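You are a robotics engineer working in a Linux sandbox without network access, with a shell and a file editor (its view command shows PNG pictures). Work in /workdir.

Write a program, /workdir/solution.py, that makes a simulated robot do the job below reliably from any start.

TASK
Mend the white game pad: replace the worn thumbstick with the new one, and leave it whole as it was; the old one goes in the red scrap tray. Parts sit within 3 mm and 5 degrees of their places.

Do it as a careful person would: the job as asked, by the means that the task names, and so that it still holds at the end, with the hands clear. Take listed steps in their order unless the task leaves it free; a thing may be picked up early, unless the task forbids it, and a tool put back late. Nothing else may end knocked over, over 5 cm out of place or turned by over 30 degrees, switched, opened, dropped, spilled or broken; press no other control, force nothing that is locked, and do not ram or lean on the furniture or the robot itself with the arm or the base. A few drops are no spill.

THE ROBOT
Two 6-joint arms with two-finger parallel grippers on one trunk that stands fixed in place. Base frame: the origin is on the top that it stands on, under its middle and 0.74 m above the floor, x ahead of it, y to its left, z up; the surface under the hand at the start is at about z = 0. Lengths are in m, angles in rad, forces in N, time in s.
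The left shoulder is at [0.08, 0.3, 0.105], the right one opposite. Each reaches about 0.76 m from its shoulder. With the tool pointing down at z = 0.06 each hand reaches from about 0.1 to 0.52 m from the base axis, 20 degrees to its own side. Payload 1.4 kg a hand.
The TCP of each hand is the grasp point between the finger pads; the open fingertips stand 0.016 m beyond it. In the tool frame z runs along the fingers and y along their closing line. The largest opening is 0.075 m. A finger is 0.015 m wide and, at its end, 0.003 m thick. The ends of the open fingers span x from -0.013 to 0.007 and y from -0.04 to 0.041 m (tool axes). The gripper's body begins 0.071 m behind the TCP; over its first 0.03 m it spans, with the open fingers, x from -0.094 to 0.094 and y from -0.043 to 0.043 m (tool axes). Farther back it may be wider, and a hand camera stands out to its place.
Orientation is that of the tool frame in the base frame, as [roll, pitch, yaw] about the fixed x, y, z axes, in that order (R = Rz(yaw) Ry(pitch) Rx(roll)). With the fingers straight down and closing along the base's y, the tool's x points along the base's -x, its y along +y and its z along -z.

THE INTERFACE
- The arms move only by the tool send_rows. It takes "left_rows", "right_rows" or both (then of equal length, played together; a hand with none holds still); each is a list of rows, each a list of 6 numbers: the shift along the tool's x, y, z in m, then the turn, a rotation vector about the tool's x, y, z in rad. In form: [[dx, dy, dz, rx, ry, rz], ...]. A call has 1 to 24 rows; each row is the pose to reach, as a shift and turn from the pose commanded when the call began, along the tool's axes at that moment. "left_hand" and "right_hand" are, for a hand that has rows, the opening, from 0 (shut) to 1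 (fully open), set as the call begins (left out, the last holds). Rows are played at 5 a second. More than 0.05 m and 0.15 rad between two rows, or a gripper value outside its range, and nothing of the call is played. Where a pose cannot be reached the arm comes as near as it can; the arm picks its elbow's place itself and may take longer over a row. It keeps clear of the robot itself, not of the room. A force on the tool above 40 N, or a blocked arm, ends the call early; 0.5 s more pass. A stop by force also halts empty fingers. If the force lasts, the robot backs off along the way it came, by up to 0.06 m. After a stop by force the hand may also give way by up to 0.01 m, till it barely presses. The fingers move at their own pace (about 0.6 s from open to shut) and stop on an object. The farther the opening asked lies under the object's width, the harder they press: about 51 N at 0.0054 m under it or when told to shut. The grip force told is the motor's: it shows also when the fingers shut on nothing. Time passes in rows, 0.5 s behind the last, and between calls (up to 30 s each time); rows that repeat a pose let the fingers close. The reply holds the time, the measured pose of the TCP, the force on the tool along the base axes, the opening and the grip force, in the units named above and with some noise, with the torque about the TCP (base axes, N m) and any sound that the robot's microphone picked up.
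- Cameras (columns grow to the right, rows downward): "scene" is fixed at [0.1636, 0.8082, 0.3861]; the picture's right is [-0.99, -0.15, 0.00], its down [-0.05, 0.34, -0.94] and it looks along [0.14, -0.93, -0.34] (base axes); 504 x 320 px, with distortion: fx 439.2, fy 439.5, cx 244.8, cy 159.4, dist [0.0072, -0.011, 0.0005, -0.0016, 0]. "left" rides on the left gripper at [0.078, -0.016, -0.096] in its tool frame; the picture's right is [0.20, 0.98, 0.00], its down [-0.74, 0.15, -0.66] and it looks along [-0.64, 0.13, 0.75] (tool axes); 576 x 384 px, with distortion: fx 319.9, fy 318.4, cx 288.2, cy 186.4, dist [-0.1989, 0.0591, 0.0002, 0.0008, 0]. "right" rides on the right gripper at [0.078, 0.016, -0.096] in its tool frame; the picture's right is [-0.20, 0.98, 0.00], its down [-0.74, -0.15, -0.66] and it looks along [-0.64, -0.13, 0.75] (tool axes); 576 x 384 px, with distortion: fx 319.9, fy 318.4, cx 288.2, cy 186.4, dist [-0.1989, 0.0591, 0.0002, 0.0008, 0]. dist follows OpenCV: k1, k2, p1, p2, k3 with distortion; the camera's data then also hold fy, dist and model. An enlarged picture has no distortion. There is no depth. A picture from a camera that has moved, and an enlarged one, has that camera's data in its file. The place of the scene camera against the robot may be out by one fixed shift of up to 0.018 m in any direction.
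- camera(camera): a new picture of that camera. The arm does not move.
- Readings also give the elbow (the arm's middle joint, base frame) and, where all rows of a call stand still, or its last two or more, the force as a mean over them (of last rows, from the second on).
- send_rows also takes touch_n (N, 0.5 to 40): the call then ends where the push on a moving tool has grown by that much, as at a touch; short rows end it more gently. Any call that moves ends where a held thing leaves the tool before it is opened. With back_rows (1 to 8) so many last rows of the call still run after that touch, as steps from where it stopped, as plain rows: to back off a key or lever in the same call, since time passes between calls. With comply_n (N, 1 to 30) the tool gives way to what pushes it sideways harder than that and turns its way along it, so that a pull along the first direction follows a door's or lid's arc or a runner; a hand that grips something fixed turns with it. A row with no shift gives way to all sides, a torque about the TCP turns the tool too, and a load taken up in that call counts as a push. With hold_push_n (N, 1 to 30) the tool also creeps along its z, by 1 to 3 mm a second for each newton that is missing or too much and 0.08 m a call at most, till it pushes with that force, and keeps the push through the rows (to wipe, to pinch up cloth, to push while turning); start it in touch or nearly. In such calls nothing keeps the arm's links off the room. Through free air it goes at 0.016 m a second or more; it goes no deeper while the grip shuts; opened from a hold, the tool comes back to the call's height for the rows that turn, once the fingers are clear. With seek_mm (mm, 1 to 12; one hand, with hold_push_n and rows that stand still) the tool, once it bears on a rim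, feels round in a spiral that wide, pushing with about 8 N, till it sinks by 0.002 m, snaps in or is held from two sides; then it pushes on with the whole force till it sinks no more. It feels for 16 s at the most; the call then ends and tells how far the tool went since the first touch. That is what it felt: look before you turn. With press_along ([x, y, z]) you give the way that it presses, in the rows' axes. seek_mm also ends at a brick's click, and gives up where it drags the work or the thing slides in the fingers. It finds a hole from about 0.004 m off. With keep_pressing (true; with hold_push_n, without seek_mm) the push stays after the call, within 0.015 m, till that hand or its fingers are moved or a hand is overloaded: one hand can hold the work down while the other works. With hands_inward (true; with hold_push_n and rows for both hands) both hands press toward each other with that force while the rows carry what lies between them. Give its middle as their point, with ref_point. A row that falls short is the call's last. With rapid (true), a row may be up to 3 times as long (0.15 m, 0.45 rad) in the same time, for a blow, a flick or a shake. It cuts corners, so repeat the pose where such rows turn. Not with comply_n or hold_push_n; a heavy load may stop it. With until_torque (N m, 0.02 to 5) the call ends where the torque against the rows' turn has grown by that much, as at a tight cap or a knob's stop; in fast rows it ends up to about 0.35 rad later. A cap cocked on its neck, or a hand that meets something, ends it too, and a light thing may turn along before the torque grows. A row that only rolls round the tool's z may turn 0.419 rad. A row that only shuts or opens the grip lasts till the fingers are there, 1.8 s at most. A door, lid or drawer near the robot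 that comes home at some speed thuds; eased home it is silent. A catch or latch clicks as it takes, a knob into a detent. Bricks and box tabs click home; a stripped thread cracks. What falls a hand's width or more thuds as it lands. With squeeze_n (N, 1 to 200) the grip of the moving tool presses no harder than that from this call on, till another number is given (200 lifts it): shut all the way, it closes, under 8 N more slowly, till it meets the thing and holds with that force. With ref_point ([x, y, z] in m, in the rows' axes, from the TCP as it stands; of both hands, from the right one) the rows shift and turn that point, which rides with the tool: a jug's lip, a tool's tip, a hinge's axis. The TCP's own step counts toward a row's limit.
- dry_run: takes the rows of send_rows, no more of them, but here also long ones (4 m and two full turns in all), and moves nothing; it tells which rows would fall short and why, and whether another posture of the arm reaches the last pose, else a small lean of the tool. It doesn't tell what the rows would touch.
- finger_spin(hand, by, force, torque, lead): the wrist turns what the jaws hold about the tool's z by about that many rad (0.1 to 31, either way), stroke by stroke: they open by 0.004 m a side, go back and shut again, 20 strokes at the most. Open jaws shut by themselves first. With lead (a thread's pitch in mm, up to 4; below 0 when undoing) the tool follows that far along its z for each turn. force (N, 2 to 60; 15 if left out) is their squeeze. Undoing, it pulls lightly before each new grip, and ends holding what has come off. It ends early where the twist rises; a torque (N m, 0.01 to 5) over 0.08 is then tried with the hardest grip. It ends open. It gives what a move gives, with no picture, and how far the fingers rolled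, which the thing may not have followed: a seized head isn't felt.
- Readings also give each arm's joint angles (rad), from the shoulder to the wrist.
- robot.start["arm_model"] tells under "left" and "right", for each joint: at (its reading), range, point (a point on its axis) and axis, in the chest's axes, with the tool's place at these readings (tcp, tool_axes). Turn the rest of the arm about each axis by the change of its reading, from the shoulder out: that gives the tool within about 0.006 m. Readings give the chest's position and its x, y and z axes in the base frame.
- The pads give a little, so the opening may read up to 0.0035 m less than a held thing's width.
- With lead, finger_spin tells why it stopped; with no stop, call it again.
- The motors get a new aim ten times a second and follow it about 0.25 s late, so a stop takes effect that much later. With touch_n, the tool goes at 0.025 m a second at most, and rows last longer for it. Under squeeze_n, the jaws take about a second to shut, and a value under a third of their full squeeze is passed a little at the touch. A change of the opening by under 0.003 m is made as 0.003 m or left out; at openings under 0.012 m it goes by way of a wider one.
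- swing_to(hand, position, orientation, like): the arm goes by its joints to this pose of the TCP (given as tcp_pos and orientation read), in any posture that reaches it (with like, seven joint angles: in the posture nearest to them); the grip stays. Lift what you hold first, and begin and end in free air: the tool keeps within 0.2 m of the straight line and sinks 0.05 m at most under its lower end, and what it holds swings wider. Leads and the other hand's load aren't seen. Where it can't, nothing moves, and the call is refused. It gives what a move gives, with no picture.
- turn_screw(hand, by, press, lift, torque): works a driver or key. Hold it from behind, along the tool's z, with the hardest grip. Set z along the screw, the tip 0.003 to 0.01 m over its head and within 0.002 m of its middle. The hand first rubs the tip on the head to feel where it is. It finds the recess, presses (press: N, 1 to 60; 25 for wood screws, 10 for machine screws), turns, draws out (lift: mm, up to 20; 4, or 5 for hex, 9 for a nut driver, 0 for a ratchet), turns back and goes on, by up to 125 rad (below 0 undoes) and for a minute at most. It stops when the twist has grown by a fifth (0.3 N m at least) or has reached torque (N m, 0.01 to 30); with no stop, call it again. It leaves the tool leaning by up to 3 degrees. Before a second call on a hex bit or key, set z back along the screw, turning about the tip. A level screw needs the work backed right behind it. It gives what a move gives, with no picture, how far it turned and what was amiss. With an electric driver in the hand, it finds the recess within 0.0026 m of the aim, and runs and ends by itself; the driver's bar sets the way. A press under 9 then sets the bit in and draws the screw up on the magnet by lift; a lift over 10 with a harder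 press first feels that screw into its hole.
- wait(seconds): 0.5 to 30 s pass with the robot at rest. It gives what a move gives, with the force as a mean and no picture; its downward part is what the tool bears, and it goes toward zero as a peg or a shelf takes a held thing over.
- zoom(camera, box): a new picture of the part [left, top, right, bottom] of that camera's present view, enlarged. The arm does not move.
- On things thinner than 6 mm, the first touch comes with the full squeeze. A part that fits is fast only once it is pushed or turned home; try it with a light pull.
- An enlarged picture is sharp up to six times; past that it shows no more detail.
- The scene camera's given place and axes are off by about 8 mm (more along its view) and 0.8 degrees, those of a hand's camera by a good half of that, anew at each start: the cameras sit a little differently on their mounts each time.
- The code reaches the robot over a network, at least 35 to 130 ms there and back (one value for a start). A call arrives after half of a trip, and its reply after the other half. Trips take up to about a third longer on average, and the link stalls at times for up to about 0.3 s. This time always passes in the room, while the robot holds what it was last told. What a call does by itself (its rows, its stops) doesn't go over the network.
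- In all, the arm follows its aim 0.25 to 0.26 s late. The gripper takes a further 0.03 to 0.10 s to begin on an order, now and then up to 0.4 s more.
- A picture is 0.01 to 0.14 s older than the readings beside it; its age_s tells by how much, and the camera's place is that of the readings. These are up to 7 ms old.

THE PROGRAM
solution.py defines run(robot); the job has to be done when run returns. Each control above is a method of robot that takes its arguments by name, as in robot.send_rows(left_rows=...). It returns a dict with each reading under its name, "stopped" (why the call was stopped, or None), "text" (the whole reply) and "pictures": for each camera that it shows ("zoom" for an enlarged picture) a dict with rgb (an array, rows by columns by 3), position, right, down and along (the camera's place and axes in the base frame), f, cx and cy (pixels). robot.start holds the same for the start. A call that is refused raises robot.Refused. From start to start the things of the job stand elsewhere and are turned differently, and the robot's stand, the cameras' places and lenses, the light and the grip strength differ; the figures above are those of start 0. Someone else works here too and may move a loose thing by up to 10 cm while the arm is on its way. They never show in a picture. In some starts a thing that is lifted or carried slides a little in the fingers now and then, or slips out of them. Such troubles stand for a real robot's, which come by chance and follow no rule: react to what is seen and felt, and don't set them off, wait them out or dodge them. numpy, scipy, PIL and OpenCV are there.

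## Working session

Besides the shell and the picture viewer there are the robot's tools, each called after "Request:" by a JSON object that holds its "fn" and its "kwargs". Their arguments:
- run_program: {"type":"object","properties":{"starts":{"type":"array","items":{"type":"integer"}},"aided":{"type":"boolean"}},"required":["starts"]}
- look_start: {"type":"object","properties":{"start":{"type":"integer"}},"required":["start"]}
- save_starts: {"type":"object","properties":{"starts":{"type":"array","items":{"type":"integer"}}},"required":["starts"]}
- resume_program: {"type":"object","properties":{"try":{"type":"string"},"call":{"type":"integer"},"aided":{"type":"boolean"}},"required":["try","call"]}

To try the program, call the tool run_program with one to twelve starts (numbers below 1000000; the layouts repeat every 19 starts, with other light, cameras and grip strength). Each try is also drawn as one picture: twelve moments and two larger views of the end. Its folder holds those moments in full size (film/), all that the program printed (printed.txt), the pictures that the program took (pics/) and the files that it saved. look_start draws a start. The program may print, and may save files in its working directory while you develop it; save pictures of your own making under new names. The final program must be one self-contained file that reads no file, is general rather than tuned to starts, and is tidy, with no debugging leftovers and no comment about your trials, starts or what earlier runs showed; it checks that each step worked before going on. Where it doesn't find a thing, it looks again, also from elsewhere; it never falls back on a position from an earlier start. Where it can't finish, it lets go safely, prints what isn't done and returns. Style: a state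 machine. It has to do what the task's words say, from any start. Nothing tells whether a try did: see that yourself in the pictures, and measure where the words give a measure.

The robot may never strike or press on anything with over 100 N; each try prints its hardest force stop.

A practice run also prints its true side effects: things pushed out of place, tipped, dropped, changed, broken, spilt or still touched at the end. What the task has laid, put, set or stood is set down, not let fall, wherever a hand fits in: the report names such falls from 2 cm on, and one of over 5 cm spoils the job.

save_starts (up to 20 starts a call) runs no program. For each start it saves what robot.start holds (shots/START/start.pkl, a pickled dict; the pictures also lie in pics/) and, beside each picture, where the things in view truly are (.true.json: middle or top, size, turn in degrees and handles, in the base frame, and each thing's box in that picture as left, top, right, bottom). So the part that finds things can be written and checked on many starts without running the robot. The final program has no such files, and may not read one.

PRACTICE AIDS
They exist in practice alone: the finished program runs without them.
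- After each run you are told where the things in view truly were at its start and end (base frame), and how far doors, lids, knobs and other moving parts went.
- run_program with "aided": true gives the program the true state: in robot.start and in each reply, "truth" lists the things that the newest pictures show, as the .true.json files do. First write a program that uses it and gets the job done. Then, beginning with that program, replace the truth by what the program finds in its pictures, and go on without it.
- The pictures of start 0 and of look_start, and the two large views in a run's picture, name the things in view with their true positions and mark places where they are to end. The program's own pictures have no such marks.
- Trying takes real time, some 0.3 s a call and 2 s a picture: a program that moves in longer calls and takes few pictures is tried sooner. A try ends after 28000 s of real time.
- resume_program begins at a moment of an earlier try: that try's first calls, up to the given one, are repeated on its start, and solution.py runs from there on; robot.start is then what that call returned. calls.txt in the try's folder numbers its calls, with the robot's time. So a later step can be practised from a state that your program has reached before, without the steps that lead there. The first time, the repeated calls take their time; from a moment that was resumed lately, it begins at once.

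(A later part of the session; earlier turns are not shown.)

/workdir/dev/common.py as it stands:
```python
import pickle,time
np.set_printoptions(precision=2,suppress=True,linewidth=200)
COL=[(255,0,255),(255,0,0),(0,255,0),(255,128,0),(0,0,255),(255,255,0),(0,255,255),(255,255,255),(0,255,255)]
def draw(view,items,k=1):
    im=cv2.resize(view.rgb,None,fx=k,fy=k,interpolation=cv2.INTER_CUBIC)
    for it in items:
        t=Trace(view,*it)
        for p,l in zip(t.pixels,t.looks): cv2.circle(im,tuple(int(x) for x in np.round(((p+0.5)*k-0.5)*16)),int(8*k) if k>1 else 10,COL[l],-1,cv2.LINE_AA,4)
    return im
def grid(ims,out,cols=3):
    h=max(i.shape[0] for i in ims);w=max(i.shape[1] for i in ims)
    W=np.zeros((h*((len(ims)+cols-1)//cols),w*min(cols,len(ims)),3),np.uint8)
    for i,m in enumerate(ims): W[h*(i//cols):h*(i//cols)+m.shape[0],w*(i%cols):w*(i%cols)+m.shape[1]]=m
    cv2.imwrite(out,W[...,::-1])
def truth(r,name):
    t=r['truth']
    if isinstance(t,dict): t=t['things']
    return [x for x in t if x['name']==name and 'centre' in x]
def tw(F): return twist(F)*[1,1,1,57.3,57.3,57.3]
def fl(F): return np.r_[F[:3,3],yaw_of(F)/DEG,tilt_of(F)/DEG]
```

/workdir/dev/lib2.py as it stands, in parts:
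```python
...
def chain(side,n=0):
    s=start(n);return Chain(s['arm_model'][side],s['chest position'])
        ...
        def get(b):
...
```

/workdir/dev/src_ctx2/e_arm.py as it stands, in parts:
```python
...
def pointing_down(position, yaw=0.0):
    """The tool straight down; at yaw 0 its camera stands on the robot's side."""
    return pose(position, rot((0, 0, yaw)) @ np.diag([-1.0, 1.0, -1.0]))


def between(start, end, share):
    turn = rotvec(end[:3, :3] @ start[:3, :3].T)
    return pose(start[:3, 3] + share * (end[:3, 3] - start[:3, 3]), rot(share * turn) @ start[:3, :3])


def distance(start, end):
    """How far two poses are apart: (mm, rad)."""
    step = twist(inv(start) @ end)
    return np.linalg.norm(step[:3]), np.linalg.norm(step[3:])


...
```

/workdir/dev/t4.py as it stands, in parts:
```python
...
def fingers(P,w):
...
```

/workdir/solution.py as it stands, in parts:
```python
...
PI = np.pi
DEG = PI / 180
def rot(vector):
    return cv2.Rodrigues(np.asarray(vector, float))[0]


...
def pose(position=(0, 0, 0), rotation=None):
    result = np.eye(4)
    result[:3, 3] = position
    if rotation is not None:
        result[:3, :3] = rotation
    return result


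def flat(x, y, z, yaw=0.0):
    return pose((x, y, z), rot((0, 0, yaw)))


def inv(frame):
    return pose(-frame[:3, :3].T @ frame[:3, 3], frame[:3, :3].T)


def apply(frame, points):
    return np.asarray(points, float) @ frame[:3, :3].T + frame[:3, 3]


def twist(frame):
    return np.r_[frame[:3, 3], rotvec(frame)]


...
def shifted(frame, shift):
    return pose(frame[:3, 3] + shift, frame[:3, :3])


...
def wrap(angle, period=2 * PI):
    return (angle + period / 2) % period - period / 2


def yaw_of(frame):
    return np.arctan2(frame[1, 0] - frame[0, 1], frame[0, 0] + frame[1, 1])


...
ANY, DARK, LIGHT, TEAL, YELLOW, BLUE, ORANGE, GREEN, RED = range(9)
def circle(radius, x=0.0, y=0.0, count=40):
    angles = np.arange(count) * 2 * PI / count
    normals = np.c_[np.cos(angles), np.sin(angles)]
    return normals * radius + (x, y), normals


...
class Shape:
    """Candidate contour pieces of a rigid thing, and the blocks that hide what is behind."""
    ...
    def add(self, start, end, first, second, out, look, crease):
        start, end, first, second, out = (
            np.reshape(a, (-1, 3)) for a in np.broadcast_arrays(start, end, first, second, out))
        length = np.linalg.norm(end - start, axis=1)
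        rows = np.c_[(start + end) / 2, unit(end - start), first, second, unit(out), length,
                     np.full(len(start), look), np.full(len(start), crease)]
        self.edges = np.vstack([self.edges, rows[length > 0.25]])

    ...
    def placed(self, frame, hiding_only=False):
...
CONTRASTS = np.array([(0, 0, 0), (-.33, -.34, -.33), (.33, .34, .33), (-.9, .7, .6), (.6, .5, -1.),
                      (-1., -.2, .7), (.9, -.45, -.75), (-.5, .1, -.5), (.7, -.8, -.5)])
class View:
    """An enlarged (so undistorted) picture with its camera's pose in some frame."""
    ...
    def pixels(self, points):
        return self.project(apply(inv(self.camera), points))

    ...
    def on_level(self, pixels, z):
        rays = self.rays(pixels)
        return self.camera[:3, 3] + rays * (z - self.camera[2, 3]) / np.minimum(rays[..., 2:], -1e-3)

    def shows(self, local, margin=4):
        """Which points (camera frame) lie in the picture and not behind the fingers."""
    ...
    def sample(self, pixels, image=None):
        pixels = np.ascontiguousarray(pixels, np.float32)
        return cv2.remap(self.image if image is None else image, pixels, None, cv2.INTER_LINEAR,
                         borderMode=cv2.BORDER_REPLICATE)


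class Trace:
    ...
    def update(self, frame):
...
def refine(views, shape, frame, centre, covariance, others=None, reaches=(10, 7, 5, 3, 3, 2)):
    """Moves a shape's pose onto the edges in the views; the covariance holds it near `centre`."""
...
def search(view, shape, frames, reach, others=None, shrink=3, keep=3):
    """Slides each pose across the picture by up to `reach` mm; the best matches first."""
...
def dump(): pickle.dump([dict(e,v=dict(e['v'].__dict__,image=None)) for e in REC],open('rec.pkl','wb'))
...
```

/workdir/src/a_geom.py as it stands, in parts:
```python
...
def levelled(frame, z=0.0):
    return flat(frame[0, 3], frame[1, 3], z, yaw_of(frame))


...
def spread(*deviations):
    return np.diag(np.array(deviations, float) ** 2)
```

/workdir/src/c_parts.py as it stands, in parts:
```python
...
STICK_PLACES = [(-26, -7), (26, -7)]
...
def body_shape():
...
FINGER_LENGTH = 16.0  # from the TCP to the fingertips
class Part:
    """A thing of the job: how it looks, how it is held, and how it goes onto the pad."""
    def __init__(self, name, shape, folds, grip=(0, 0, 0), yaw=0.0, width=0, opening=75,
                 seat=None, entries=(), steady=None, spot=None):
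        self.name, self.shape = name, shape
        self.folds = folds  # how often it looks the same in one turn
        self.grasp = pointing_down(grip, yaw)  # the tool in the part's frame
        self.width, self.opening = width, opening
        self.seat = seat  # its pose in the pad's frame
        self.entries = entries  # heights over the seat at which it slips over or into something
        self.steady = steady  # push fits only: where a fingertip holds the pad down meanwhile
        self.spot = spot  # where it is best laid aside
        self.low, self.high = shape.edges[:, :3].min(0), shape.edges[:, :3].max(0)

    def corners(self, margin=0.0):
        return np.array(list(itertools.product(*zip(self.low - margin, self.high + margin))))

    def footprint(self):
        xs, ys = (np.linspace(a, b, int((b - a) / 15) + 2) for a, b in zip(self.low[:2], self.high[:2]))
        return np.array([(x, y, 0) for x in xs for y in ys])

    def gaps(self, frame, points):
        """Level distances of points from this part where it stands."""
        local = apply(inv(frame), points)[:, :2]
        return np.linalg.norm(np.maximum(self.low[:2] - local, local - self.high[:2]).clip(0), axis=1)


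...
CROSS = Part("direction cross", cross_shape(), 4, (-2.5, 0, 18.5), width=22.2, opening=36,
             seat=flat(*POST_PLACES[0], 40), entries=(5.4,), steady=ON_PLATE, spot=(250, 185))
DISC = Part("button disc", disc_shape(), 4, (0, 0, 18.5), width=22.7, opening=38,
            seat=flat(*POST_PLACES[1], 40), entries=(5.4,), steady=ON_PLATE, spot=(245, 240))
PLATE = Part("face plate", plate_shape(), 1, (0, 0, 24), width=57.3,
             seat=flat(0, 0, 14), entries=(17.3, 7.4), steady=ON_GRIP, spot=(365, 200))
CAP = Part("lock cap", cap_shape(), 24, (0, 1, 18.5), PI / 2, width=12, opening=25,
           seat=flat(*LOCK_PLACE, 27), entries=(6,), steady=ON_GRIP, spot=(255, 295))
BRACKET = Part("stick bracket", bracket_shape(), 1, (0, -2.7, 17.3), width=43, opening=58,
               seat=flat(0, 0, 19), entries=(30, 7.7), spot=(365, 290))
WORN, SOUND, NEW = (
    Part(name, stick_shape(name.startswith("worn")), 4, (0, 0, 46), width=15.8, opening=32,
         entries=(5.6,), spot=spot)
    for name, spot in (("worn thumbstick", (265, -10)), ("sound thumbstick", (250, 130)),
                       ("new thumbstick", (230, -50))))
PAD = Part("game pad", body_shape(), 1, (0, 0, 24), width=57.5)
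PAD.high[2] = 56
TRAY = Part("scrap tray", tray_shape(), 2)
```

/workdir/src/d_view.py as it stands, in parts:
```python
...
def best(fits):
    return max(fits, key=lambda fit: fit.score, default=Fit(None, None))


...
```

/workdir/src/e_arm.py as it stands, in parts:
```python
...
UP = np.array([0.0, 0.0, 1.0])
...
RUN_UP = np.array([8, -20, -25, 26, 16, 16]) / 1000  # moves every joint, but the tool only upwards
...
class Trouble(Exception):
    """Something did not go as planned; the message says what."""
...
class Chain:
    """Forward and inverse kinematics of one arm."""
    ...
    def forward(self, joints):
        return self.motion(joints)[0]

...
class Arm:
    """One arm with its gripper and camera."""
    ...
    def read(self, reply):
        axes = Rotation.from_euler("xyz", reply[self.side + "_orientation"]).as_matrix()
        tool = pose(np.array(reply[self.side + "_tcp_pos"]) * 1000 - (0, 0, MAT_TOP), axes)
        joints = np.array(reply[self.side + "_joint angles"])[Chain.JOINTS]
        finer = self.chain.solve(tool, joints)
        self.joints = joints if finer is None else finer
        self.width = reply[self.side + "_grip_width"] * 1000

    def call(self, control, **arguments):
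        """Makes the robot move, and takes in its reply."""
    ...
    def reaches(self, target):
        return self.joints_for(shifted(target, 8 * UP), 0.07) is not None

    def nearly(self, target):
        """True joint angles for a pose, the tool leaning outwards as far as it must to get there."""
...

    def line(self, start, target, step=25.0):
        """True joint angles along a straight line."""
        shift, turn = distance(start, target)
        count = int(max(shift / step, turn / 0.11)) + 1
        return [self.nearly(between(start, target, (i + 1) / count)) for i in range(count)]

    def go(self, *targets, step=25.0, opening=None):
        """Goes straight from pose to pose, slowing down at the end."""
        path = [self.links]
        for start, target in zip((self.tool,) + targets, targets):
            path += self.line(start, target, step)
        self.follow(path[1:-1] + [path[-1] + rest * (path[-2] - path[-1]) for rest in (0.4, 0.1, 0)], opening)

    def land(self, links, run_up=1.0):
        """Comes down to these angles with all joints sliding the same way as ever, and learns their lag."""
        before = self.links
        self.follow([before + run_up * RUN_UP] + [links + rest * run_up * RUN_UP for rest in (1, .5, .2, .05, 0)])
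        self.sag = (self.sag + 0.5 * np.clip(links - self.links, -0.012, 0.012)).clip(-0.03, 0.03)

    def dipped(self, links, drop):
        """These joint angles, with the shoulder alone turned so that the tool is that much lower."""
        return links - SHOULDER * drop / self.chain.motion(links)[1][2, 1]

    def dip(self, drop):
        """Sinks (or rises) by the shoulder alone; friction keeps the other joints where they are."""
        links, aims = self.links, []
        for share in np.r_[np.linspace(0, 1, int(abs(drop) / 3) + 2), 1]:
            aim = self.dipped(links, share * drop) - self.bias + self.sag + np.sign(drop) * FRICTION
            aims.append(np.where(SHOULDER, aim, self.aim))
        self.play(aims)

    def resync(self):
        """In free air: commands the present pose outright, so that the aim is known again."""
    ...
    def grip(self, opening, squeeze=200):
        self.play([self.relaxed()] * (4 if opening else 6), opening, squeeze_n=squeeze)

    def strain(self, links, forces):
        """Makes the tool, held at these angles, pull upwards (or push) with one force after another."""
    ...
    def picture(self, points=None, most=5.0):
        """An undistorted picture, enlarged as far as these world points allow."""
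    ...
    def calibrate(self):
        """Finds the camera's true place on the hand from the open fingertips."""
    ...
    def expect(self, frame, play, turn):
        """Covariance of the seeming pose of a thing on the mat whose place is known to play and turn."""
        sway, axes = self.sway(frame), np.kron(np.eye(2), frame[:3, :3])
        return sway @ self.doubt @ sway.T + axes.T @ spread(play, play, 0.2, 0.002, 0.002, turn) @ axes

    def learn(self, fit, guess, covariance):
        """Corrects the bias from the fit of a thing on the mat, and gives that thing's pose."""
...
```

```bash
cd /workdir && python3 - <<'EOF'
p='/workdir/src/c_parts.py';s=open(p).read()
s=s.replace("self.low, self.high = shape.edges[:, :3].min(0), shape.edges[:, :3].max(0)","self.low, self.high = shape.edges[:, :3].min(0) * (1, 1, 0), shape.edges[:, :3].max(0)")
s=s.replace('PAD = Part("game pad", body_shape(), 1, (0, 0, 24), width=57.5)','PAD = Part("game pad", body_shape(), 1, (0, 0, 21), width=57.5)')
open(p,'w').write(s.rstrip()+"\n\n\n")
p='/workdir/src/e_arm.py';s=open(p).read()
s=s.replace('''    def land(self, links, run_up=1.0):
        """Comes down to these angles with all joints sliding the same way as ever, and learns their lag."""
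        before = self.links
        self.follow([before + run_up * RUN_UP] + [links + rest * run_up * RUN_UP for rest in (1, .5, .2, .05, 0)])
''','''    def land(self, links, run_up=1.0, lead_in=None):
        """Comes down to these angles with all joints sliding the same way as ever, and learns their lag."""
        path = lead_in or [self.links + run_up * RUN_UP]
        self.follow(path + [links + rest * run_up * RUN_UP for rest in (1, 0.5, 0.2, 0.05, 0)])
''')
s=s.replace('''    def line(self, start, target, step=25.0):
        """True joint angles along a straight line."""
        shift, turn = distance(start, target)
        count = int(max(shift / step, turn / 0.11)) + 1
        return [self.nearly(between(start, target, (i + 1) / count)) for i in range(count)]

    def go(self, *targets, step=25.0, opening=None):
        """Goes straight from pose to pose, slowing down at the end."""
        path = [self.links]
        for start, target in zip((self.tool,) + targets, targets):
            path += self.line(start, target, step)
''','''    def route(self, *targets, step=25.0):
        """True joint angles along straight lines from here through these poses."""
        path = []
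        for start, target in zip((self.tool,) + targets, targets):
            shift, turn = distance(start, target)
            count = int(max(shift / step, turn / 0.11)) + 1
            path += [self.nearly(between(start, target, (i + 1) / count)) for i in range(count)]
        return path

    def go(self, *targets, step=25.0, opening=None):
        """Goes straight from pose to pose, slowing down at the end."""
        path = [self.links] + self.route(*targets, step=step)
''')
open(p,'w').write(s)
EOF
cat > src/f_bench.py <<'EOF'
# --------------------------------------------------------------------------
# The bench: what stands where, how to find it, and how to get there.
# --------------------------------------------------------------------------
WORK = flat(320, 70, 0, -35 * DEG)  # both hands reach the pad here
SPARE_ROOM = (215, -65), (445, 330)  # parts may be laid aside between these corners
CLEARANCE = 12.0
GOOD_MATCH = 0.45
# Where the left hand rests and where it looks from (x, y, yaw); the right one's are mirrored.
REST = (330, 250, 0.0)
LOOKOUTS = [(250, 110, 0.0), (250, 215, 0.0), (330, 140, 0.0), (260, 150, -1.4), (250, 10, 0.0),
            (260, 210, 1.3), (350, 300, 0.0), (370, 240, -1.4), (230, 320, 0.0), (330, 300, 1.4)]


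class Bench:
    """The two arms, and the program's belief about the things before them."""

    def __init__(self, robot):
        self.left, self.right = Arm(robot, "left"), Arm(robot, "right")
        self.places = {}  # poses of the things that stand on the mat
        self.fitted = [CROSS, DISC, PLATE, CAP, BRACKET, WORN, SOUND]  # what is on the pad
        self.seats = {part: part.seat for part in self.fitted}
        self.set_worn_side(0)
        self.holder = self.carried = self.in_hand = None  # arm, part, and its pose in the tool's frame
        self.pressing = None  # the point of the pad that the right hand holds down

    def set_worn_side(self, side):
        self.seats[WORN] = self.seats[NEW] = flat(*STICK_PLACES[side], 14)
        self.seats[SOUND] = flat(*STICK_PLACES[1 - side], 14)

    def place_of(self, part):
        return self.places[PAD] @ self.seats[part] if part in self.fitted else self.places[part]

    def shape_of(self, part, without=None):
        if part is not PAD:
            return part.shape
        return sum((p.shape.placed(self.seats[p]) for p in self.fitted if p is not without), PAD.shape)

    def in_the_way(self, part):
        """All else that may hide a part from a camera."""
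        shape = Shape()
        for other, frame in self.places.items():
            if other is not part and not (other is PAD and part in self.fitted):
                shape += self.shape_of(other).placed(frame, hiding_only=True)
        if part in self.fitted:
            shape += self.shape_of(PAD, without=part).placed(self.places[PAD], hiding_only=True)
        if self.carried not in (None, part):
            shape += self.shape_of(self.carried).placed(self.holder.tool @ self.in_hand, hiding_only=True)
        return shape

    # ---- seeing ----

    def match(self, view, part, guess, covariance, reach, turn):
        """The best fit of a part near a guess."""
        shape, others = self.shape_of(part), self.in_the_way(part)
        fit = refine([view], shape, guess, guess, covariance, others)
        if fit.score < 0.6:
            ray = guess[:3, 3] - view.camera[:3, 3]
            depths = (-0.07, 0, 0.07) if reach > 10 else (0,)
            yaws = np.linspace(-turn, turn, 2 * int(turn / 0.1 + 0.5) + 1) if turn > 0.05 else (0,)
            frames = [pose(guess[:3, 3] + depth * ray, rot(yaw * UP) @ guess[:3, :3])
                      for depth in depths for yaw in yaws]
            starts = search(view, shape, frames, reach, others, shrink=4 if reach > 10 else 3)
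            fit = best([fit] + [refine([view], shape, s, guess, covariance, others) for s in starts])
        return fit

    def sight(self, arm, part, guess, reach=6.0, turn=0.04):
        """Looks for a thing on the mat near a guess; its pose, or None."""
        view = arm.picture(apply(guess, part.corners(0.7 * reach)))
        covariance = arm.expect(guess, reach / 2, turn)
        fit = self.match(view, part, guess, covariance, reach, turn)
        if fit.score < GOOD_MATCH:
            return None
        return levelled(arm.learn(fit, guess, covariance), guess[2, 3])

    def follow(self, arm, part, reach=6.0, turn=0.04):
        """Renews the place of a thing that should not have gone far."""
        for wider in (1, 3):
            frame = self.sight(arm, part, self.places[part], reach * wider, turn * wider)
            if frame is not None:
                self.places[part] = frame
                return frame
        raise Trouble(f"the {part.name} is not where it was")

    def scan(self, arm, part):
        """Looks for a thing anywhere in the hand's present view; its pose, or None."""
        view, size = arm.picture(), np.linalg.norm(part.high - part.low)
        tiles = np.array([(x, y, 0.0) for x in range(170, 520, 45) for y in range(-340, 450, 45)])
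        local = apply(inv(view.camera), tiles)
        view_only = View.__new__(View)
        view_only.__dict__.update(view.__dict__, cover=())
        tiles = tiles[view_only.shows(local, -10) & (np.linalg.norm(local, axis=1) < 400)]
        yaws = np.arange(0, 2 * PI / part.folds, 0.175 if size > 60 else 0.27)
        frames = [flat(*tile, yaw) for tile in tiles for yaw in yaws]
        tried = []
        for frame in search(view, self.shape_of(part), frames, 26, self.in_the_way(part),
                            shrink=4 if size > 100 else 2, keep=40):
            guess = flat(*view.on_level(view.pixels(frame[:3, 3]), 0), yaw_of(frame))
            if len(tried) < 4 and all(np.linalg.norm(guess[:2, 3] - t[:2, 3]) > 12 for t in tried):
                tried.append(guess)
                found = self.sight(arm, part, guess, 14, 0.2)
                if found is not None:
                    return found
        return None

    def hunt(self, part, near):
        """Looks for a thing from one lookout after the other, beginning near a point."""
        lookouts = [(arm, self.mirrored(arm, place, 130)) for place in LOOKOUTS for arm in (self.left, self.right)]
        lookouts.sort(key=lambda item: np.linalg.norm(apply(item[1], (-40, 0, 146))[:2] - near))
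        self.places.pop(part, None)
        for arm, lookout in lookouts:
            if self.holder not in (None, arm):
                continue
            self.make_way_for(arm)
            self.travel(arm, lookout, opening=None if self.holder else 75)
            if not arm.calibrated and not self.holder:
                arm.calibrate()
            frame = self.scan(arm, part)
            if frame is not None:
                self.places[part] = frame
                return
        raise Trouble(f"the {part.name} is nowhere to be seen")

    def check_grip(self):
        """Renews the pose of the carried part in the hand."""
        arm, part = self.holder, self.carried
        guess = arm.tool @ self.in_hand
        axes = np.kron(np.eye(2), self.in_hand[:3, :3])
        covariance = axes.T @ spread(2, 1, 2, 0.02, 0.05, 0.02) @ axes
        fit = self.match(arm.picture(apply(guess, part.corners(4))), part, guess, covariance, 7, 0)
        if fit.score < GOOD_MATCH:
            raise Trouble(f"the {part.name} is not in the fingers as it should be")
        self.in_hand = inv(arm.tool) @ fit.frame

    def off_seat(self, arm, part):
        """A fitted part's pose in the frame of its seat, or None if it is not seen there."""
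        seat = self.place_of(part)
        view = arm.picture(apply(seat, part.corners(6)))
        fit = self.match(view, part, seat, spread(0.7, 0.7, 3, 0.05, 0.05, 0.08), 6, 0)
        return inv(seat) @ fit.frame if fit.score > GOOD_MATCH else None

    # ---- getting about ----

    def mirrored(self, arm, place, height):
        side = 1 if arm is self.left else -1
        return pointing_down((place[0], side * place[1], height), side * place[2])

    def travel(self, arm, target, opening=None):
        """Takes a hand, and what it carries, over whatever stands between, to above the target."""
        if not arm.aim_known:
            arm.go(shifted(arm.tool, 8 * UP))
            arm.resync()
        start, hang = arm.tool, FINGER_LENGTH
        extent = np.c_[circle(25, count=8)[0], np.zeros(8)]
        if arm is self.holder:
            extent = np.vstack([extent, apply(self.in_hand, self.carried.footprint())])
            hang = max(hang, start[2, 3] - apply(start @ self.in_hand, self.carried.corners())[:, 2].min())
        shift, turn = distance(start, target)
        poses = [between(start, target, s) for s in np.linspace(0, 1, int(max(shift / 25, turn / 0.11)) + 2)]
        tops = [max([thing.high[2] for thing, frame in self.places.items()
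                     if thing.gaps(frame, apply(tool, extent)).min() < 15], default=0) for tool in poses]
        for i, tool in enumerate(poses):
            height = max(tops[max(i - 1, 0):i + 2]) + CLEARANCE + hang
            tool[2, 3] = height if arm is self.holder and 0 < i < len(poses) - 1 else max(height, tool[2, 3])
        arm.go(*poses, step=40, opening=opening)

    def rest(self, arm):
        if arm is self.right:
            self.let_pad_go()
        target = self.mirrored(arm, REST, 120)
        if distance(arm.tool, target)[0] > 40:
            self.travel(arm, target)

    def make_way_for(self, arm):
        if arm is self.right:
            self.let_pad_go()
            self.rest(self.left)
        elif self.pressing is None:
            self.rest(self.right)

    def free_spots(self, part, near, yaws):
        """Poses in which a part would stand clear of everything, the nearest first."""
        (left, low), (right, high) = SPARE_ROOM
        spots = [tuple(near)] + list(itertools.product(range(left, right, 15), range(low, high, 15)))
        others = [(thing, frame) for thing, frame in self.places.items() if thing is not part]
        if part is not PAD and PAD in self.places:
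            others.append((PAD, WORK))
        for spot, yaw in itertools.product(sorted(spots, key=lambda s: np.linalg.norm(np.subtract(s, near))), yaws):
            points = apply(flat(*spot, 0, yaw), part.footprint())
            inside = np.all((points[:, :2] > (left - 5, low - 5)) & (points[:, :2] < (right + 5, high + 5)))
            if inside and all(thing.gaps(frame, points).min() > 20 for thing, frame in others):
                yield flat(*spot, 0, yaw)

    # ---- holding the pad down ----

    @staticmethod
    def leaning(point, up=0.0, back=0.0):
        """The right tool in the pad's frame, leaning away over the grips, with its tip at a point."""
        axes = rot(PI / 2 * UP) @ rot((0, -35 * DEG, 0)) @ pointing_down((0, 0, 0))[:3, :3] @ rot(-PI / 2 * UP)
        return pose(np.add(point, (0, -back, up)) - FINGER_LENGTH * axes[:, 2], axes)

    def hold_pad_down(self, point):
        """Presses on a point of the pad with the right hand's shut fingers."""
        if self.pressing == point:
            return
        arm, pad = self.right, self.places[PAD]
        self.let_pad_go()
        if not arm.aim_known:
            arm.resync()
        arm.go(pad @ self.leaning(point, 70, 110), opening=0)
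        for up, back, reach in ((45, 35, 25), (14, 5, 8)):
            arm.go(pad @ self.leaning(point, up, back))
            pad = self.sight(arm, PAD, pad, reach, 0.1)
            if pad is None:
                raise Trouble("the right hand does not see the game pad")
        self.pressing = point
        arm.go(pad @ self.leaning(point, 2))
        arm.dip(4)
        arm.strain(arm.links, -np.linspace(2, 10, 4)[[0, 1, 2, 3, 3]])

    def let_pad_go(self):
        if self.pressing is not None:
            arm, self.pressing = self.right, None
            arm.strain(arm.links, (-6, -3, 0))
            away = self.places[PAD][:3, :3] @ (0, -1, 0)
            arm.go(shifted(arm.tool, 25 * UP + 10 * away), shifted(arm.tool, 65 * UP + 110 * away))


EOF
cat > src/g_job.py <<'EOF'
# --------------------------------------------------------------------------
# The job, as a state machine that works through a list of steps.  Each step
# takes one part to one goal; each state does its work, checks it, and names
# the next state.
# --------------------------------------------------------------------------
ASIDE, AT_WORK, IN_TRAY, ON_SEAT, AT_HOME = "aside", "to the work place", "into the tray", "onto its seat", "back"
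STEPS = ([(NEW, ASIDE), (PAD, AT_WORK)]
         + [(part, ASIDE) for part in (CROSS, DISC, PLATE, CAP, BRACKET)] + [(WORN, IN_TRAY)]
         + [(part, ON_SEAT) for part in (NEW, BRACKET, CAP, PLATE, CROSS, DISC)] + [(PAD, AT_HOME)])
SQUEEZE = 45
GAP = 3.5  # a part is lined up this far short of what it has to slip over
TRAY_FLOOR = 4.0
MOST_TROUBLES = 8


class Mender(Bench):
    def __init__(self, robot):
        super().__init__(robot)
        self.steps = list(STEPS)
        self.home = None  # where the pad stood
        self.arm = self.grasp = self.target = None  # how the present step is done
        self.last_leg = False  # whether the target is the step's goal
        self.troubles = 0

    @property
    def part(self):
        return self.steps[0][0]

    @property
    def goal(self):
        return self.steps[0][1]

    def run(self, state="survey"):
        while state:
            try:
                state = getattr(self, "state_" + state)()
            except Trouble as trouble:
                print(f"Trouble in state '{state}': {trouble}")
                self.troubles += 1
                state = None if state == "give_up" else "give_up" if self.troubles > MOST_TROUBLES else "recover"

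    # ---- choosing what to do ----

    def state_survey(self):
        for arm in (self.left, self.right):
            arm.resync()
            arm.calibrate()
        self.hunt(PAD, (350, 130))
        self.hunt(TRAY, (330, -190))
        self.hunt(NEW, (270, -90))
        return "plan"

    def goal_poses(self):
        """The poses that would meet the present step's goal, the best first."""
        part, goal = self.steps[0]
        if goal == ASIDE:
            return list(itertools.islice(self.free_spots(part, part.spot, [yaw_of(WORK)]), 12))
        if goal == IN_TRAY:
            return [flat(*self.places[TRAY][:2, 3], TRAY_FLOOR)]
        if goal == ON_SEAT:
            return [self.places[PAD] @ self.seats[part]]
        if goal == AT_WORK:
            return [WORK]
        return [self.home @ flat(0, 0, 0, yaw) for yaw in (0, 0.1, -0.1, 0.2, -0.2)]

    def ways(self, start, ends, arms):
        """Each (arm, grasp, end) with which one hand can take the part from start to one of the ends."""
        part = self.part
        turns = sorted(wrap(np.arange(max(part.folds, 2)) * 2 * PI / max(part.folds, 2)), key=abs)
        for arm, turn in itertools.product(arms, turns[:1] if part in self.fitted else turns):
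            grasp = flat(0, 0, 0, turn) @ part.grasp
            if arm.reaches(start @ grasp):
                for end in ends:
                    end = end @ flat(0, 0, 0, -turn) if part.folds > 1 else end
                    if arm.reaches(end @ grasp):
                        yield arm, grasp, end

    def state_plan(self):
        if not self.steps:
            return "finish"
        part, goal = self.steps[0]
        start, ends, both = self.place_of(part), self.goal_poses(), (self.left, self.right)
        last_arms = both[:1] if goal == ON_SEAT else both
        way = next(self.ways(start, ends, last_arms), None)
        self.last_leg = way is not None
        if way is None:
            # It takes two legs: by way of a spot where the part changes hands, or is gripped anew.
            yaws = yaw_of(WORK) + np.array([0, -0.6, -1.2, 0.6, 1.2, 1.8, -1.8][:1 if part.folds > 1 else None])
            spots = itertools.islice(self.free_spots(part, part.spot or WORK[:2, 3], yaws), 80)
            way = next((first for spot in spots for first in self.ways(start, [spot], both)
                        if next(self.ways(first[2], ends, last_arms), None)), None)
        if way is None:
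            raise Trouble(f"no hand can take the {part.name} {goal}")
        self.arm, self.grasp, self.target = way
        return "find"

    # ---- taking a part ----

    def state_find(self):
        part, arm = self.part, self.arm
        thing = PAD if part in self.fitted else part
        if not (part in self.fitted and part.steady):
            self.let_pad_go()
        self.make_way_for(arm)
        before = self.places[thing]
        self.travel(arm, self.place_of(part) @ self.grasp, opening=part.opening)
        found = self.sight(arm, thing, before, 22, 0.12)
        if found is None:
            self.hunt(thing, before[:2, 3])
            return "plan"
        self.places[thing] = found
        if thing is PAD and self.home is None:
            self.tell_sticks_apart()
        return "steady" if part in self.fitted and part.steady else "grasp"

    def tell_sticks_apart(self):
        """The sound stick has a teal ring on a black cap; the worn one is pale."""
        pad = self.places[PAD]
        rings = [apply(pad, np.c_[circle(5.5, *place)[0], np.full(40, 55.3)]) for place in STICK_PLACES]
        view = self.arm.picture(np.vstack(rings) + 10 * UP * (np.arange(80) % 2 - 0.5)[:, None], most=2)
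        teal = [np.median(view.sample(view.pixels(ring)[None])[0] @ CONTRASTS[TEAL]) for ring in rings]
        self.set_worn_side(int(np.argmin(teal)))

    def state_steady(self):
        self.hold_pad_down(self.part.steady)
        return "grasp"

    def state_grasp(self):
        part, arm = self.part, self.arm
        thing = PAD if part in self.fitted else part
        for attempt in range(7):
            target = self.place_of(part) @ self.grasp
            above = arm.tool[2, 3] - target[2, 3]
            lead_in = arm.route(shifted(target, above * UP), shifted(target, 14 * UP), step=15) if above > 16 else None
            arm.land(arm.nearly(target), lead_in=lead_in)
            self.follow(arm, thing)
            miss = twist(inv(self.place_of(part) @ self.grasp) @ arm.tool)
            if np.all(np.abs(miss) < np.array([1.3, 1.3, 1.0, 0.03, 0.03, 0.03]) * (1 + 0.15 * attempt)):
                break
        else:
            raise Trouble(f"the fingers do not get into place around the {part.name}")
        if part is PAD and self.home is None:
            self.home = self.places[PAD]
        self.in_hand = inv(arm.tool) @ self.place_of(part)
        self.in_hand[1, 3] -= (self.in_hand @ self.grasp)[1, 3]
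        arm.grip(0, SQUEEZE)
        if abs(arm.width - part.width) > 2.5:
            raise Trouble(f"the fingers have not shut on the {part.name}")
        self.holder, self.carried = arm, part
        if part not in self.fitted:
            del self.places[part]
            return "carry"
        self.fitted.remove(part)
        return "pull" if part.steady else "lift"

    def measure(self):
        """Looks at the carried part and at the pad; the part's pose in the frame of its seat."""
        self.check_grip()
        self.follow(self.arm, PAD)
        return inv(self.places[PAD] @ self.seats[self.part]) @ self.arm.tool @ self.in_hand

    def over_seat(self, height, nudge=(0, 0)):
        """The tool's pose with the carried part that high over its seat."""
        return self.places[PAD] @ self.seats[self.part] @ pose((*nudge, height)) @ inv(self.in_hand)

    def state_pull(self):
        arm = self.arm
        links, start = arm.links, arm.tool[2, 3]
        arm.sounds = ""
        for force in (6, 9, 12, 15):
            arm.strain(links, (force - 3, force - 1.5, force, force))
            if "pop" in arm.sounds or arm.tool[2, 3] > start + 5:
                if self.measure()[2, 3] > 2.5 or "pop" in arm.sounds:
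                    return "lift"
                break
        raise Trouble(f"the {self.part.name} does not come off")

    def state_lift(self):
        part, arm = self.part, self.arm
        self.measure()
        if part is BRACKET:
            # Its holes are barely wider than the caps of the loose sticks.
            arm.go(self.over_seat(13), step=4)
            self.line_up(19, -GAP - 2, run_up=0.5)
            arm.dip(-13)
        arm.go(self.over_seat(part.entries[0] + 10), step=6)
        if self.measure()[2, 3] < part.entries[0]:
            raise Trouble(f"the {part.name} has not come clear of the pad")
        return "carry"

    # ---- putting it down ----

    def state_carry(self):
        part, arm = self.part, self.arm
        self.travel(arm, self.target @ inv(self.in_hand))
        if self.last_leg and self.goal in (IN_TRAY, ON_SEAT):
            thing = TRAY if self.goal == IN_TRAY else PAD
            found = self.sight(arm, thing, self.places[thing], 22, 0.12)
            if found is None:
                self.hunt(thing, self.places[thing][:2, 3])
            self.target = found @ inv(self.places[thing]) @ self.target
            self.places[thing] = found
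        self.check_grip()
        return "fit" if self.last_leg and self.goal == ON_SEAT else "set_down"

    def state_set_down(self):
        part, arm = self.part, self.arm
        target = self.target @ inv(self.in_hand)
        arm.go(pose((*target[:2, 3], arm.tool[2, 3]), target[:3, :3]), shifted(target, 6 * UP), step=12)
        arm.dip(11)
        place = levelled(arm.tool @ self.in_hand, self.target[2, 3])
        self.let_go()
        self.places[part] = place
        self.follow(arm, part, 8)
        return "next" if self.last_leg else "plan"

    def let_go(self):
        """Opens the fingers and raises them clear of the part."""
        part, arm = self.carried, self.holder
        arm.grip(part.opening)
        self.holder = self.carried = None
        rise = part.high[2] + FINGER_LENGTH + 10 - part.grasp[2, 3]
        arm.go(shifted(arm.tool, max(rise, 20) * UP), step=10)

    def line_up(self, height, gap, run_up=1.0, nudge=(0, 0)):
        """Brings the part to `gap` over a height, so that a dip takes it through that height dead centre."""
        part, arm = self.part, self.arm
        checked = False
        for attempt in range(24):
            target = self.over_seat(height, nudge)
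            above = arm.tool[2, 3] - target[2, 3]
            through = arm.chain.forward(arm.dipped(arm.links, above))
            miss = twist(inv(target @ self.in_hand) @ through @ self.in_hand)
            stray = np.hypot(*miss[:2]) + 0.5 * part.high[0] * abs(miss[5])
            if stray < 0.5 + 0.03 * attempt and np.abs(miss[3:]).max() < 0.03 and abs(above - gap) < 2.5:
                if checked:
                    return
                self.measure()
                checked = True
            else:
                lead_in = None
                if above > gap + 16:
                    lead_in = arm.route(shifted(target, above * UP), shifted(target, (gap + 14) * UP), step=8)
                arm.land(arm.dipped(arm.nearly(target), -gap), run_up, lead_in)
                checked = False
        raise Trouble(f"the {part.name} does not line up with its seat")

    def state_fit(self):
        part, arm = self.part, self.arm
        for entry in part.entries:
            for nudge in ((0, 0), (0, 0), (0.9, 0), (-0.9, 0), (0, 0.9), (0, -0.9)):
                self.line_up(entry, GAP, 1.0 if entry == part.entries[0] else 0.5, nudge)
                arm.dip(GAP + 6)
                if self.measure()[2, 3] < entry - 1.5:
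                    break
                arm.dip(-GAP)
            else:
                raise Trouble(f"the {part.name} does not slip into place")
        return "press"

    def state_press(self):
        part, arm = self.part, self.arm
        arm.sounds = ""
        for force in (8, 14, 20, 26, 32) if part.steady else (4, 8):
            try:
                arm.strain(arm.links, -force * np.array([0.4, 0.6, 0.8, 1, 1]))
            except Stopped:
                pass
            height = self.measure()[2, 3]
            if "click" in arm.sounds or (height < 0.8 and not part.steady):
                break
        arm.strain(arm.links, (-4, 0))
        self.let_go()
        self.fitted.append(part)
        return "inspect"

    def state_inspect(self):
        self.follow(self.arm, PAD)
        off = self.off_seat(self.arm, self.part)
        if off is None or abs(off[2, 3]) > 1.5:
            raise Trouble(f"the {self.part.name} is not home")
        return "next"

    def state_next(self):
        part, goal = self.steps.pop(0)
        print(f"Done: {part.name} {goal}")
        self.troubles = 0
        return "plan"

    # ---- ending ----

    def state_recover(self):
        return None

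    def state_finish(self):
        self.rest(self.right)
        self.rest(self.left)
        print("The game pad is mended.")

    def state_give_up(self):
        return None


def run(robot):
    Mender(robot).run()
EOF
cat > dev/harness.py <<'EOF'
# ---------------- development harness (not part of the final program) ----------------
import os
PARTS={p.name:p for p in (CROSS,DISC,PLATE,CAP,BRACKET,WORN,SOUND,NEW,PAD,TRAY)}
REC=[];LOG=open('log.txt','w')
def log(*a): print(*a,file=LOG,flush=True)
class Counted:
    def __init__(s,r): s.r=r;s.n=0;s.start=r.start;s.Refused=r.Refused;s.last=r.start
    def __getattr__(s,k):
        f=getattr(s.r,k)
        def g(**kw):
            s.n+=1;r=f(**kw);s.last=r
            h=[x for x in r['text'].split('\n') if x.startswith('heard')]
            if h or r['stopped']: log('     call',s.n,k,h,r['stopped'])
            return r
        return g
class Pk(pickle.Pickler):
    def persistent_id(s,o):
        if isinstance(o,Part): return ('part',o.name)
        if isinstance(o,Arm): return ('arm',o.side)
class Up(pickle.Unpickler):
    def persistent_load(s,i): return PARTS[i[1]] if i[0]=='part' else getattr(s.m,i[1])
def save(m,state):
    n=m.left.robot.n
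    arms={a.side:{k:(v.__dict__ if k=='chain' else v) for k,v in a.__dict__.items() if k!='robot'} for a in (m.left,m.right)}
    with open('ck.pkl','ab') as f: Pk(f).dump((n,state,arms,m.__dict__))
def load(robot,run,call):
    m=Mender.__new__(Mender);m.left=Arm.__new__(Arm);m.right=Arm.__new__(Arm);m.left.side='left';m.right.side='right';got=None
    f=open(f'/workdir/runs/{run}/ck.pkl','rb')
    while got is None:
        u=Up(f);u.m=m;c=u.load()
        if c[0]==call: got=c
    n,state,arms,d=got;m.__dict__.update(d);robot.n=n
    for a in (m.left,m.right):
        a.__dict__.update(arms[a.side]);a.robot=robot;a.chain=Chain.__new__(Chain);a.chain.__dict__.update(arms[a.side]['chain'])
    return m,state
def wrap_(cls,name,after=None,before=None):
    f=getattr(cls,name)
    def g(s,*a,**k):
        if before: before(s,*a,**k)
        r=f(s,*a,**k)
        if after: after(s,r,*a,**k)
        return r
    setattr(cls,name,g)
T0=time.time()
for _n in [n for n in dir(Mender) if n.startswith('state_')]:
    def _b(s,_n=_n):
        save(s,_n[6:]);log('[%d] %s'%(s.left.robot.n,_n[6:].upper()),(s.part.name,s.goal) if s.steps else '','t=%.0f real=%.0f'%(s.left.robot.last['time'],time.time()-T0))
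    wrap_(Mender,_n,before=_b)
def _pic(s,v,*a,**k):
    v.rec=dict(n=s.robot.n,side=s.side,jpg=cv2.imencode('.jpg',v.rgb,[1,97])[1],v={k:x for k,x in v.__dict__.items() if k not in('rgb','image')},tool=s.tool,mount=s.mount,width=s.width,fits=[],truth=s.robot.last.get('truth'))
    REC.append(v.rec)
wrap_(Arm,'picture',_pic)
def _match(s,fit,view,part,guess,*a):
    view.rec['fits'].append(dict(part=part.name,frame=fit.frame,guess=guess,score=fit.score,fitted=[p.name for p in s.fitted],carried=s.carried and s.carried.name,in_hand=s.in_hand,places={p.name:f for p,f in s.places.items()},seats={p.name:f for p,f in s.seats.items()}))
    log('   #%d'%view.rec['n'],view.rec['side'][0],part.name.split()[-1],'%.2f'%fit.score,'len %d'%fit.length,'d',tw(inv(guess)@fit.frame).round(1))
wrap_(Bench,'match',_match)
wrap_(Arm,'calibrate',lambda s,f:log('   calib #%d'%s.robot.n,s.side,'%.2f'%f.score,tw(f.frame).round(1)))
def _F(s): return np.array(s.robot.last[s.side+'_contact_force'])
wrap_(Arm,'land',lambda s,r,links,*a,**k:log('   land',tw(inv(s.chain.forward(links))@s.tool).round(1),'sag',(s.sag*1000).round()))
wrap_(Arm,'dip',lambda s,r,d:log('   dip',round(d,1),'z %.1f'%s.tool[2,3],_F(s)),lambda s,d:log('   from z %.1f'%s.tool[2,3]))
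wrap_(Arm,'strain',lambda s,r,l,f:log('   strain',s.side,np.round(f[-1],1),tw(inv(s.chain.forward(l))@s.tool).round(1),_F(s)))
wrap_(Arm,'grip',lambda s,r,*a:log('   grip',a,'w %.1f'%s.width))
wrap_(Mender,'measure',lambda s,r:log('   MEASURE',tw(r).round(1)))
wrap_(Bench,'off_seat',lambda s,r,arm,p:log('   OFF',p.name,None if r is None else tw(r).round(1)))
wrap_(Mender,'state_plan',lambda s,r:s.steps and log('   way',s.arm.side,fl(s.place_of(s.part)).round(),'->',fl(s.target).round(),s.last_leg))
_print=print
def print(*a,**k):
    _print(*a,**k)
    if 'file' not in k: _print('PRINT',*a,file=LOG,flush=True)
def run(robot):
    robot=Counted(robot)
    try:
        if 'main' in globals(): main(robot)
        elif 'RESUME' in globals():
            m,state=load(robot,*RESUME);m.run(state)
        else: Mender(robot).run()
    finally: pickle.dump(REC,open('rec.pkl','wb'))
EOF
cat > dev/mk.sh <<'EOF'
#!/bin/bash
# usage: dev/mk.sh [exp.py...]   -> solution.py = src + common + harness + exp
cd /workdir; cat src/[a-z]_*.py dev/common.py dev/harness.py "$@" > solution.py; python3 -m py_compile solution.py
EOF
cat > dev/y1.py <<'EOF'
def main(robot):
    m=Mender(robot);m.state_survey()
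    for p,f in m.places.items(): print(p.name,fl(f).round())
    print('calls',robot.n,'real',int(time.time()-T0))
EOF
dev/mk.sh dev/y1.py; sed -i 's/\[a-e\]_/[a-z]_/' dev/lib2.py
```

```text
(no output)
```

Request:
{"fn": "run_program", "kwargs": {"starts": [2,11], "aided": true}}

```text
start 2: the program ran to its end; ended at 46 s after 15 calls; force stops 0; side effects: none; picture: runs/030_start2/film.png
truly, at the start (base frame, m): game pad body middle [0.354, 0.169, 0.029], turned -81.0 degrees; thumbstick middle [0.225, -0.095, 0.027], turned -90.0 degrees; thumbstick middle [0.373, 0.146, 0.041], turned -81.0 degrees; stick bracket middle [0.374, 0.172, 0.029], turned -81.0 degrees; face plate middle [0.376, 0.172, 0.033], turned -81.0 degrees; direction cross middle [0.377, 0.224, 0.051], turned -81.0 degrees; button disc middle [0.393, 0.123, 0.052], turned -81.0 degrees; worn thumbstick middle [0.365, 0.197, 0.041], turned -81.0 degrees; red scrap tray middle [0.305, -0.19, 0.019], turned -90.0 degrees; beige work mat middle [0.305, 0.065, 0.003], turned -90.0 degrees; white usb plug middle [0.386, 0.55, 0.006], turned -180.0 degrees; white usb plug middle [0.424, 0.55, 0.006], turned 180.0 degrees; black video plug middle [0.349, 0.55, 0.006], turned 180.0 degrees; blue usb plug middle [0.461, 0.55, 0.006], turned -180.0 degrees; blue usb plug middle [0.499, 0.55, 0.006], turned 180.0 degrees; game pad leaflet middle [0.619, -0.033, 0.133], turned -83.0 degrees
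truly, at the end (base frame, m): game pad body middle [0.354, 0.169, 0.029], turned -81.0 degrees; thumbstick middle [0.225, -0.095, 0.027], turned -90.0 degrees; thumbstick middle [0.373, 0.146, 0.041], turned -81.0 degrees; stick bracket middle [0.374, 0.172, 0.029], turned -81.0 degrees; face plate middle [0.376, 0.172, 0.033], turned -81.0 degrees; direction cross middle [0.377, 0.224, 0.051], turned -81.0 degrees; button disc middle [0.393, 0.123, 0.052], turned -81.0 degrees; worn thumbstick middle [0.365, 0.197, 0.041], turned -81.0 degrees; red scrap tray top [0.305, -0.19, 0.01], turned -90.0 degrees; red scrap tray middle [0.305, -0.19, 0.019], turned -90.0 degrees; beige work mat middle [0.305, 0.065, 0.003], turned -90.0 degrees; black video plug middle [0.349, 0.55, 0.006], turned 180.0 degrees; white usb plug middle [0.386, 0.55, 0.006], turned -180.0 degrees; white usb plug middle [0.424, 0.55, 0.006], turned 180.0 degrees; blue usb plug middle [0.461, 0.55, 0.006], turned -180.0 degrees; blue usb plug middle [0.499, 0.55, 0.006], turned 180.0 degrees
game pad [372. 169.   0. -83.   0.]
scrap tray [ 316. -183.    0.   93.    0.]
new thumbstick [212. -85.   0.   3.   0.]
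calls 15 real 60

start 11: the program ran to its end; ended at 49 s after 18 calls; force stops 0; side effects: none; picture: runs/030_start11/film.png
truly, at the start (base frame, m): game pad body middle [0.426, 0.082, 0.029], turned -94.0 degrees; thumbstick middle [0.334, -0.024, 0.027], turned -94.0 degrees; thumbstick middle [0.439, 0.054, 0.041], turned -94.0 degrees; stick bracket middle [0.446, 0.08, 0.029], turned -94.0 degrees; face plate middle [0.448, 0.08, 0.033], turned -94.0 degrees; direction cross middle [0.461, 0.13, 0.051], turned -94.0 degrees; button disc middle [0.453, 0.028, 0.052], turned -94.0 degrees; worn thumbstick middle [0.443, 0.106, 0.041], turned -94.0 degrees; red scrap tray top [0.355, -0.14, 0.01], turned -90.0 degrees; red scrap tray middle [0.355, -0.14, 0.019], turned -90.0 degrees; beige work mat middle [0.355, 0.115, 0.003], turned -90.0 degrees; grey work mat middle [0.34, 0.25, -0.128], turned -90.0 degrees; black video plug middle [0.399, 0.6, 0.006], turned 180.0 degrees; black video plug middle [0.361, 0.6, 0.006], turned -180.0 degrees; white usb plug middle [0.436, 0.6, 0.006], turned -180.0 degrees; game pad leaflet middle [0.665, 0.093, 0.133], turned -79.0 degrees
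truly, at the end (base frame, m): game pad body middle [0.426, 0.082, 0.029], turned -94.0 degrees; thumbstick middle [0.334, -0.024, 0.027], turned -94.0 degrees; thumbstick middle [0.439, 0.054, 0.041], turned -94.0 degrees; stick bracket middle [0.446, 0.08, 0.029], turned -94.0 degrees; face plate middle [0.448, 0.08, 0.033], turned -94.0 degrees; direction cross middle [0.461, 0.13, 0.051], turned -94.0 degrees; button disc middle [0.453, 0.028, 0.052], turned -94.0 degrees; worn thumbstick middle [0.443, 0.106, 0.041], turned -94.0 degrees; red scrap tray top [0.355, -0.14, 0.01], turned -90.0 degrees; red scrap tray middle [0.355, -0.14, 0.019], turned -90.0 degrees; beige work mat middle [0.355, 0.115, 0.003], turned -90.0 degrees; grey work mat middle [0.34, 0.25, -0.128], turned -90.0 degrees; yellow network plug middle [0.324, 0.598, 0.007], turned 180.0 degrees; yellow network plug middle [0.286, 0.598, 0.007], turned -180.0 degrees; game pad leaflet middle [0.665, 0.093, 0.133], turned -79.0 degrees; black video plug middle [0.399, 0.6, 0.006], turned 180.0 degrees
game pad [448.  71.  -0. -93.   0.]
scrap tray [ 374. -131.    0.   88.    0.]
new thumbstick [345.  -2.   0.  -6.   0.]
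calls 18 real 65
```

```bash
cd /workdir && cat runs/030_start2/log.txt runs/030_start11/log.txt; cat >> dev/lib2.py <<'EOF'
PARTS={p.name:p for p in (CROSS,DISC,PLATE,CAP,BRACKET,WORN,SOUND,NEW,PAD,TRAY)}
def recs(run):
    R={}
    for e in pickle.load(open(f'/workdir/runs/{run}/rec.pkl','rb')):
        R[e['n']]=e
    return R
def view(e):
    v=View.__new__(View);v.__dict__.update(e['v']);v.rgb=cv2.imdecode(e['jpg'],1);v.image=cv2.GaussianBlur(v.rgb.astype(np.float32),(0,0),0.8);return v
def bench(e,f):
    b=Bench.__new__(Bench);b.fitted=[PARTS[n] for n in f['fitted']];b.places={PARTS[n]:x for n,x in f['places'].items()};b.seats={PARTS[n]:x for n,x in f['seats'].items()}
    b.carried=PARTS.get(f['carried']);b.in_hand=f['in_hand'];b.holder=type('A',(),dict(tool=e['tool']))();return b
EOF
cat > dev/rec.py <<'EOF'
# usage: rec.py run cols scale call... : montage of recorded views with fits (call suffixed r: raw)
exec(open('/workdir/dev/lib2.py').read())
R=recs(sys.argv[1]);cols=int(sys.argv[2]);k=float(sys.argv[3]);ims=[]
for a in sys.argv[4:]:
    n=int(a.rstrip('r'));n=min(R,key=lambda x:abs(x-n));e=R[n];v=view(e);it=[];t=''
    for f in e['fits'][:0 if a[-1]=='r' else None]:
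        b=bench(e,f);p=PARTS[f['part']];it.append((b.shape_of(p),f['frame'],b.in_the_way(p)));t+=' %s %.2f'%(p.name.split()[-1],f['score'])
    m=draw(v,it,k).copy();cv2.putText(m,f"{n}{t}",(4,16),0,0.55,(255,0,0),2);ims.append(m)
grid(ims,'/workdir/dev/m.png',cols)
EOF
python3 dev/rec.py 030_start2 3 1 2 4 6 7 10 11 14 15
```

```text
[0] SURVEY ('new thumbstick', 'aside') t=0 real=0
   calib #2 left 0.89 [-5.8  3.8  4.5 -0.1 -0.   0.1]
   calib #4 right 0.76 [-2.   0.4  2.7 -0.   0.   0. ]
   #8 l pad 0.74 len 2718 d [-1.2  0.3 -4.4 -2.9 -2.3 -2.1]
   #12 r tray 0.67 len 822 d [ -2.   -8.3 -15.5   2.5  -1.2   0.1]
   #15 r thumbstick 0.79 len 687 d [ 0.2 -8.4 13.3  2.2 -2.   3.2]
PRINT game pad [372. 169.   0. -83.   0.]
PRINT scrap tray [ 316. -183.    0.   93.    0.]
PRINT new thumbstick [212. -85.   0.   3.   0.]
PRINT calls 15 real 60
[0] SURVEY ('new thumbstick', 'aside') t=0 real=0
   calib #2 left 0.87 [-8.8  1.8  3.7 -0.2  0.   0.2]
   calib #4 right 0.84 [-8.5 -1.3 -3.9 -0.1 -0.   0.1]
   #8 l pad 0.61 len 1498 d [-2.1 -7.3  7.3  0.8 -2.3 -3.6]
   #12 r tray 0.65 len 785 d [-3.5 13.9  6.1 -1.1  0.2 -1.1]
   #15 r thumbstick 0.00 len 0 d [0. 0. 0. 0. 0. 0.]
   #16 r thumbstick 0.00 len 0 d [0. 0. 0. 0. 0. 0.]
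   #17 r thumbstick 0.03 len 823 d [  3.1 -14.7   1.4  -0.4  -0.5  -1. ]
   #18 r thumbstick 0.46 len 1591 d [-0.1 -1.9  0.9  0.5 -0.4 -6.2]
PRINT game pad [448.  71.  -0. -93.   0.]
PRINT scrap tray [ 374. -131.    0.   88.    0.]
PRINT new thumbstick [345.  -2.   0.  -6.   0.]
PRINT calls 18 real 65
```

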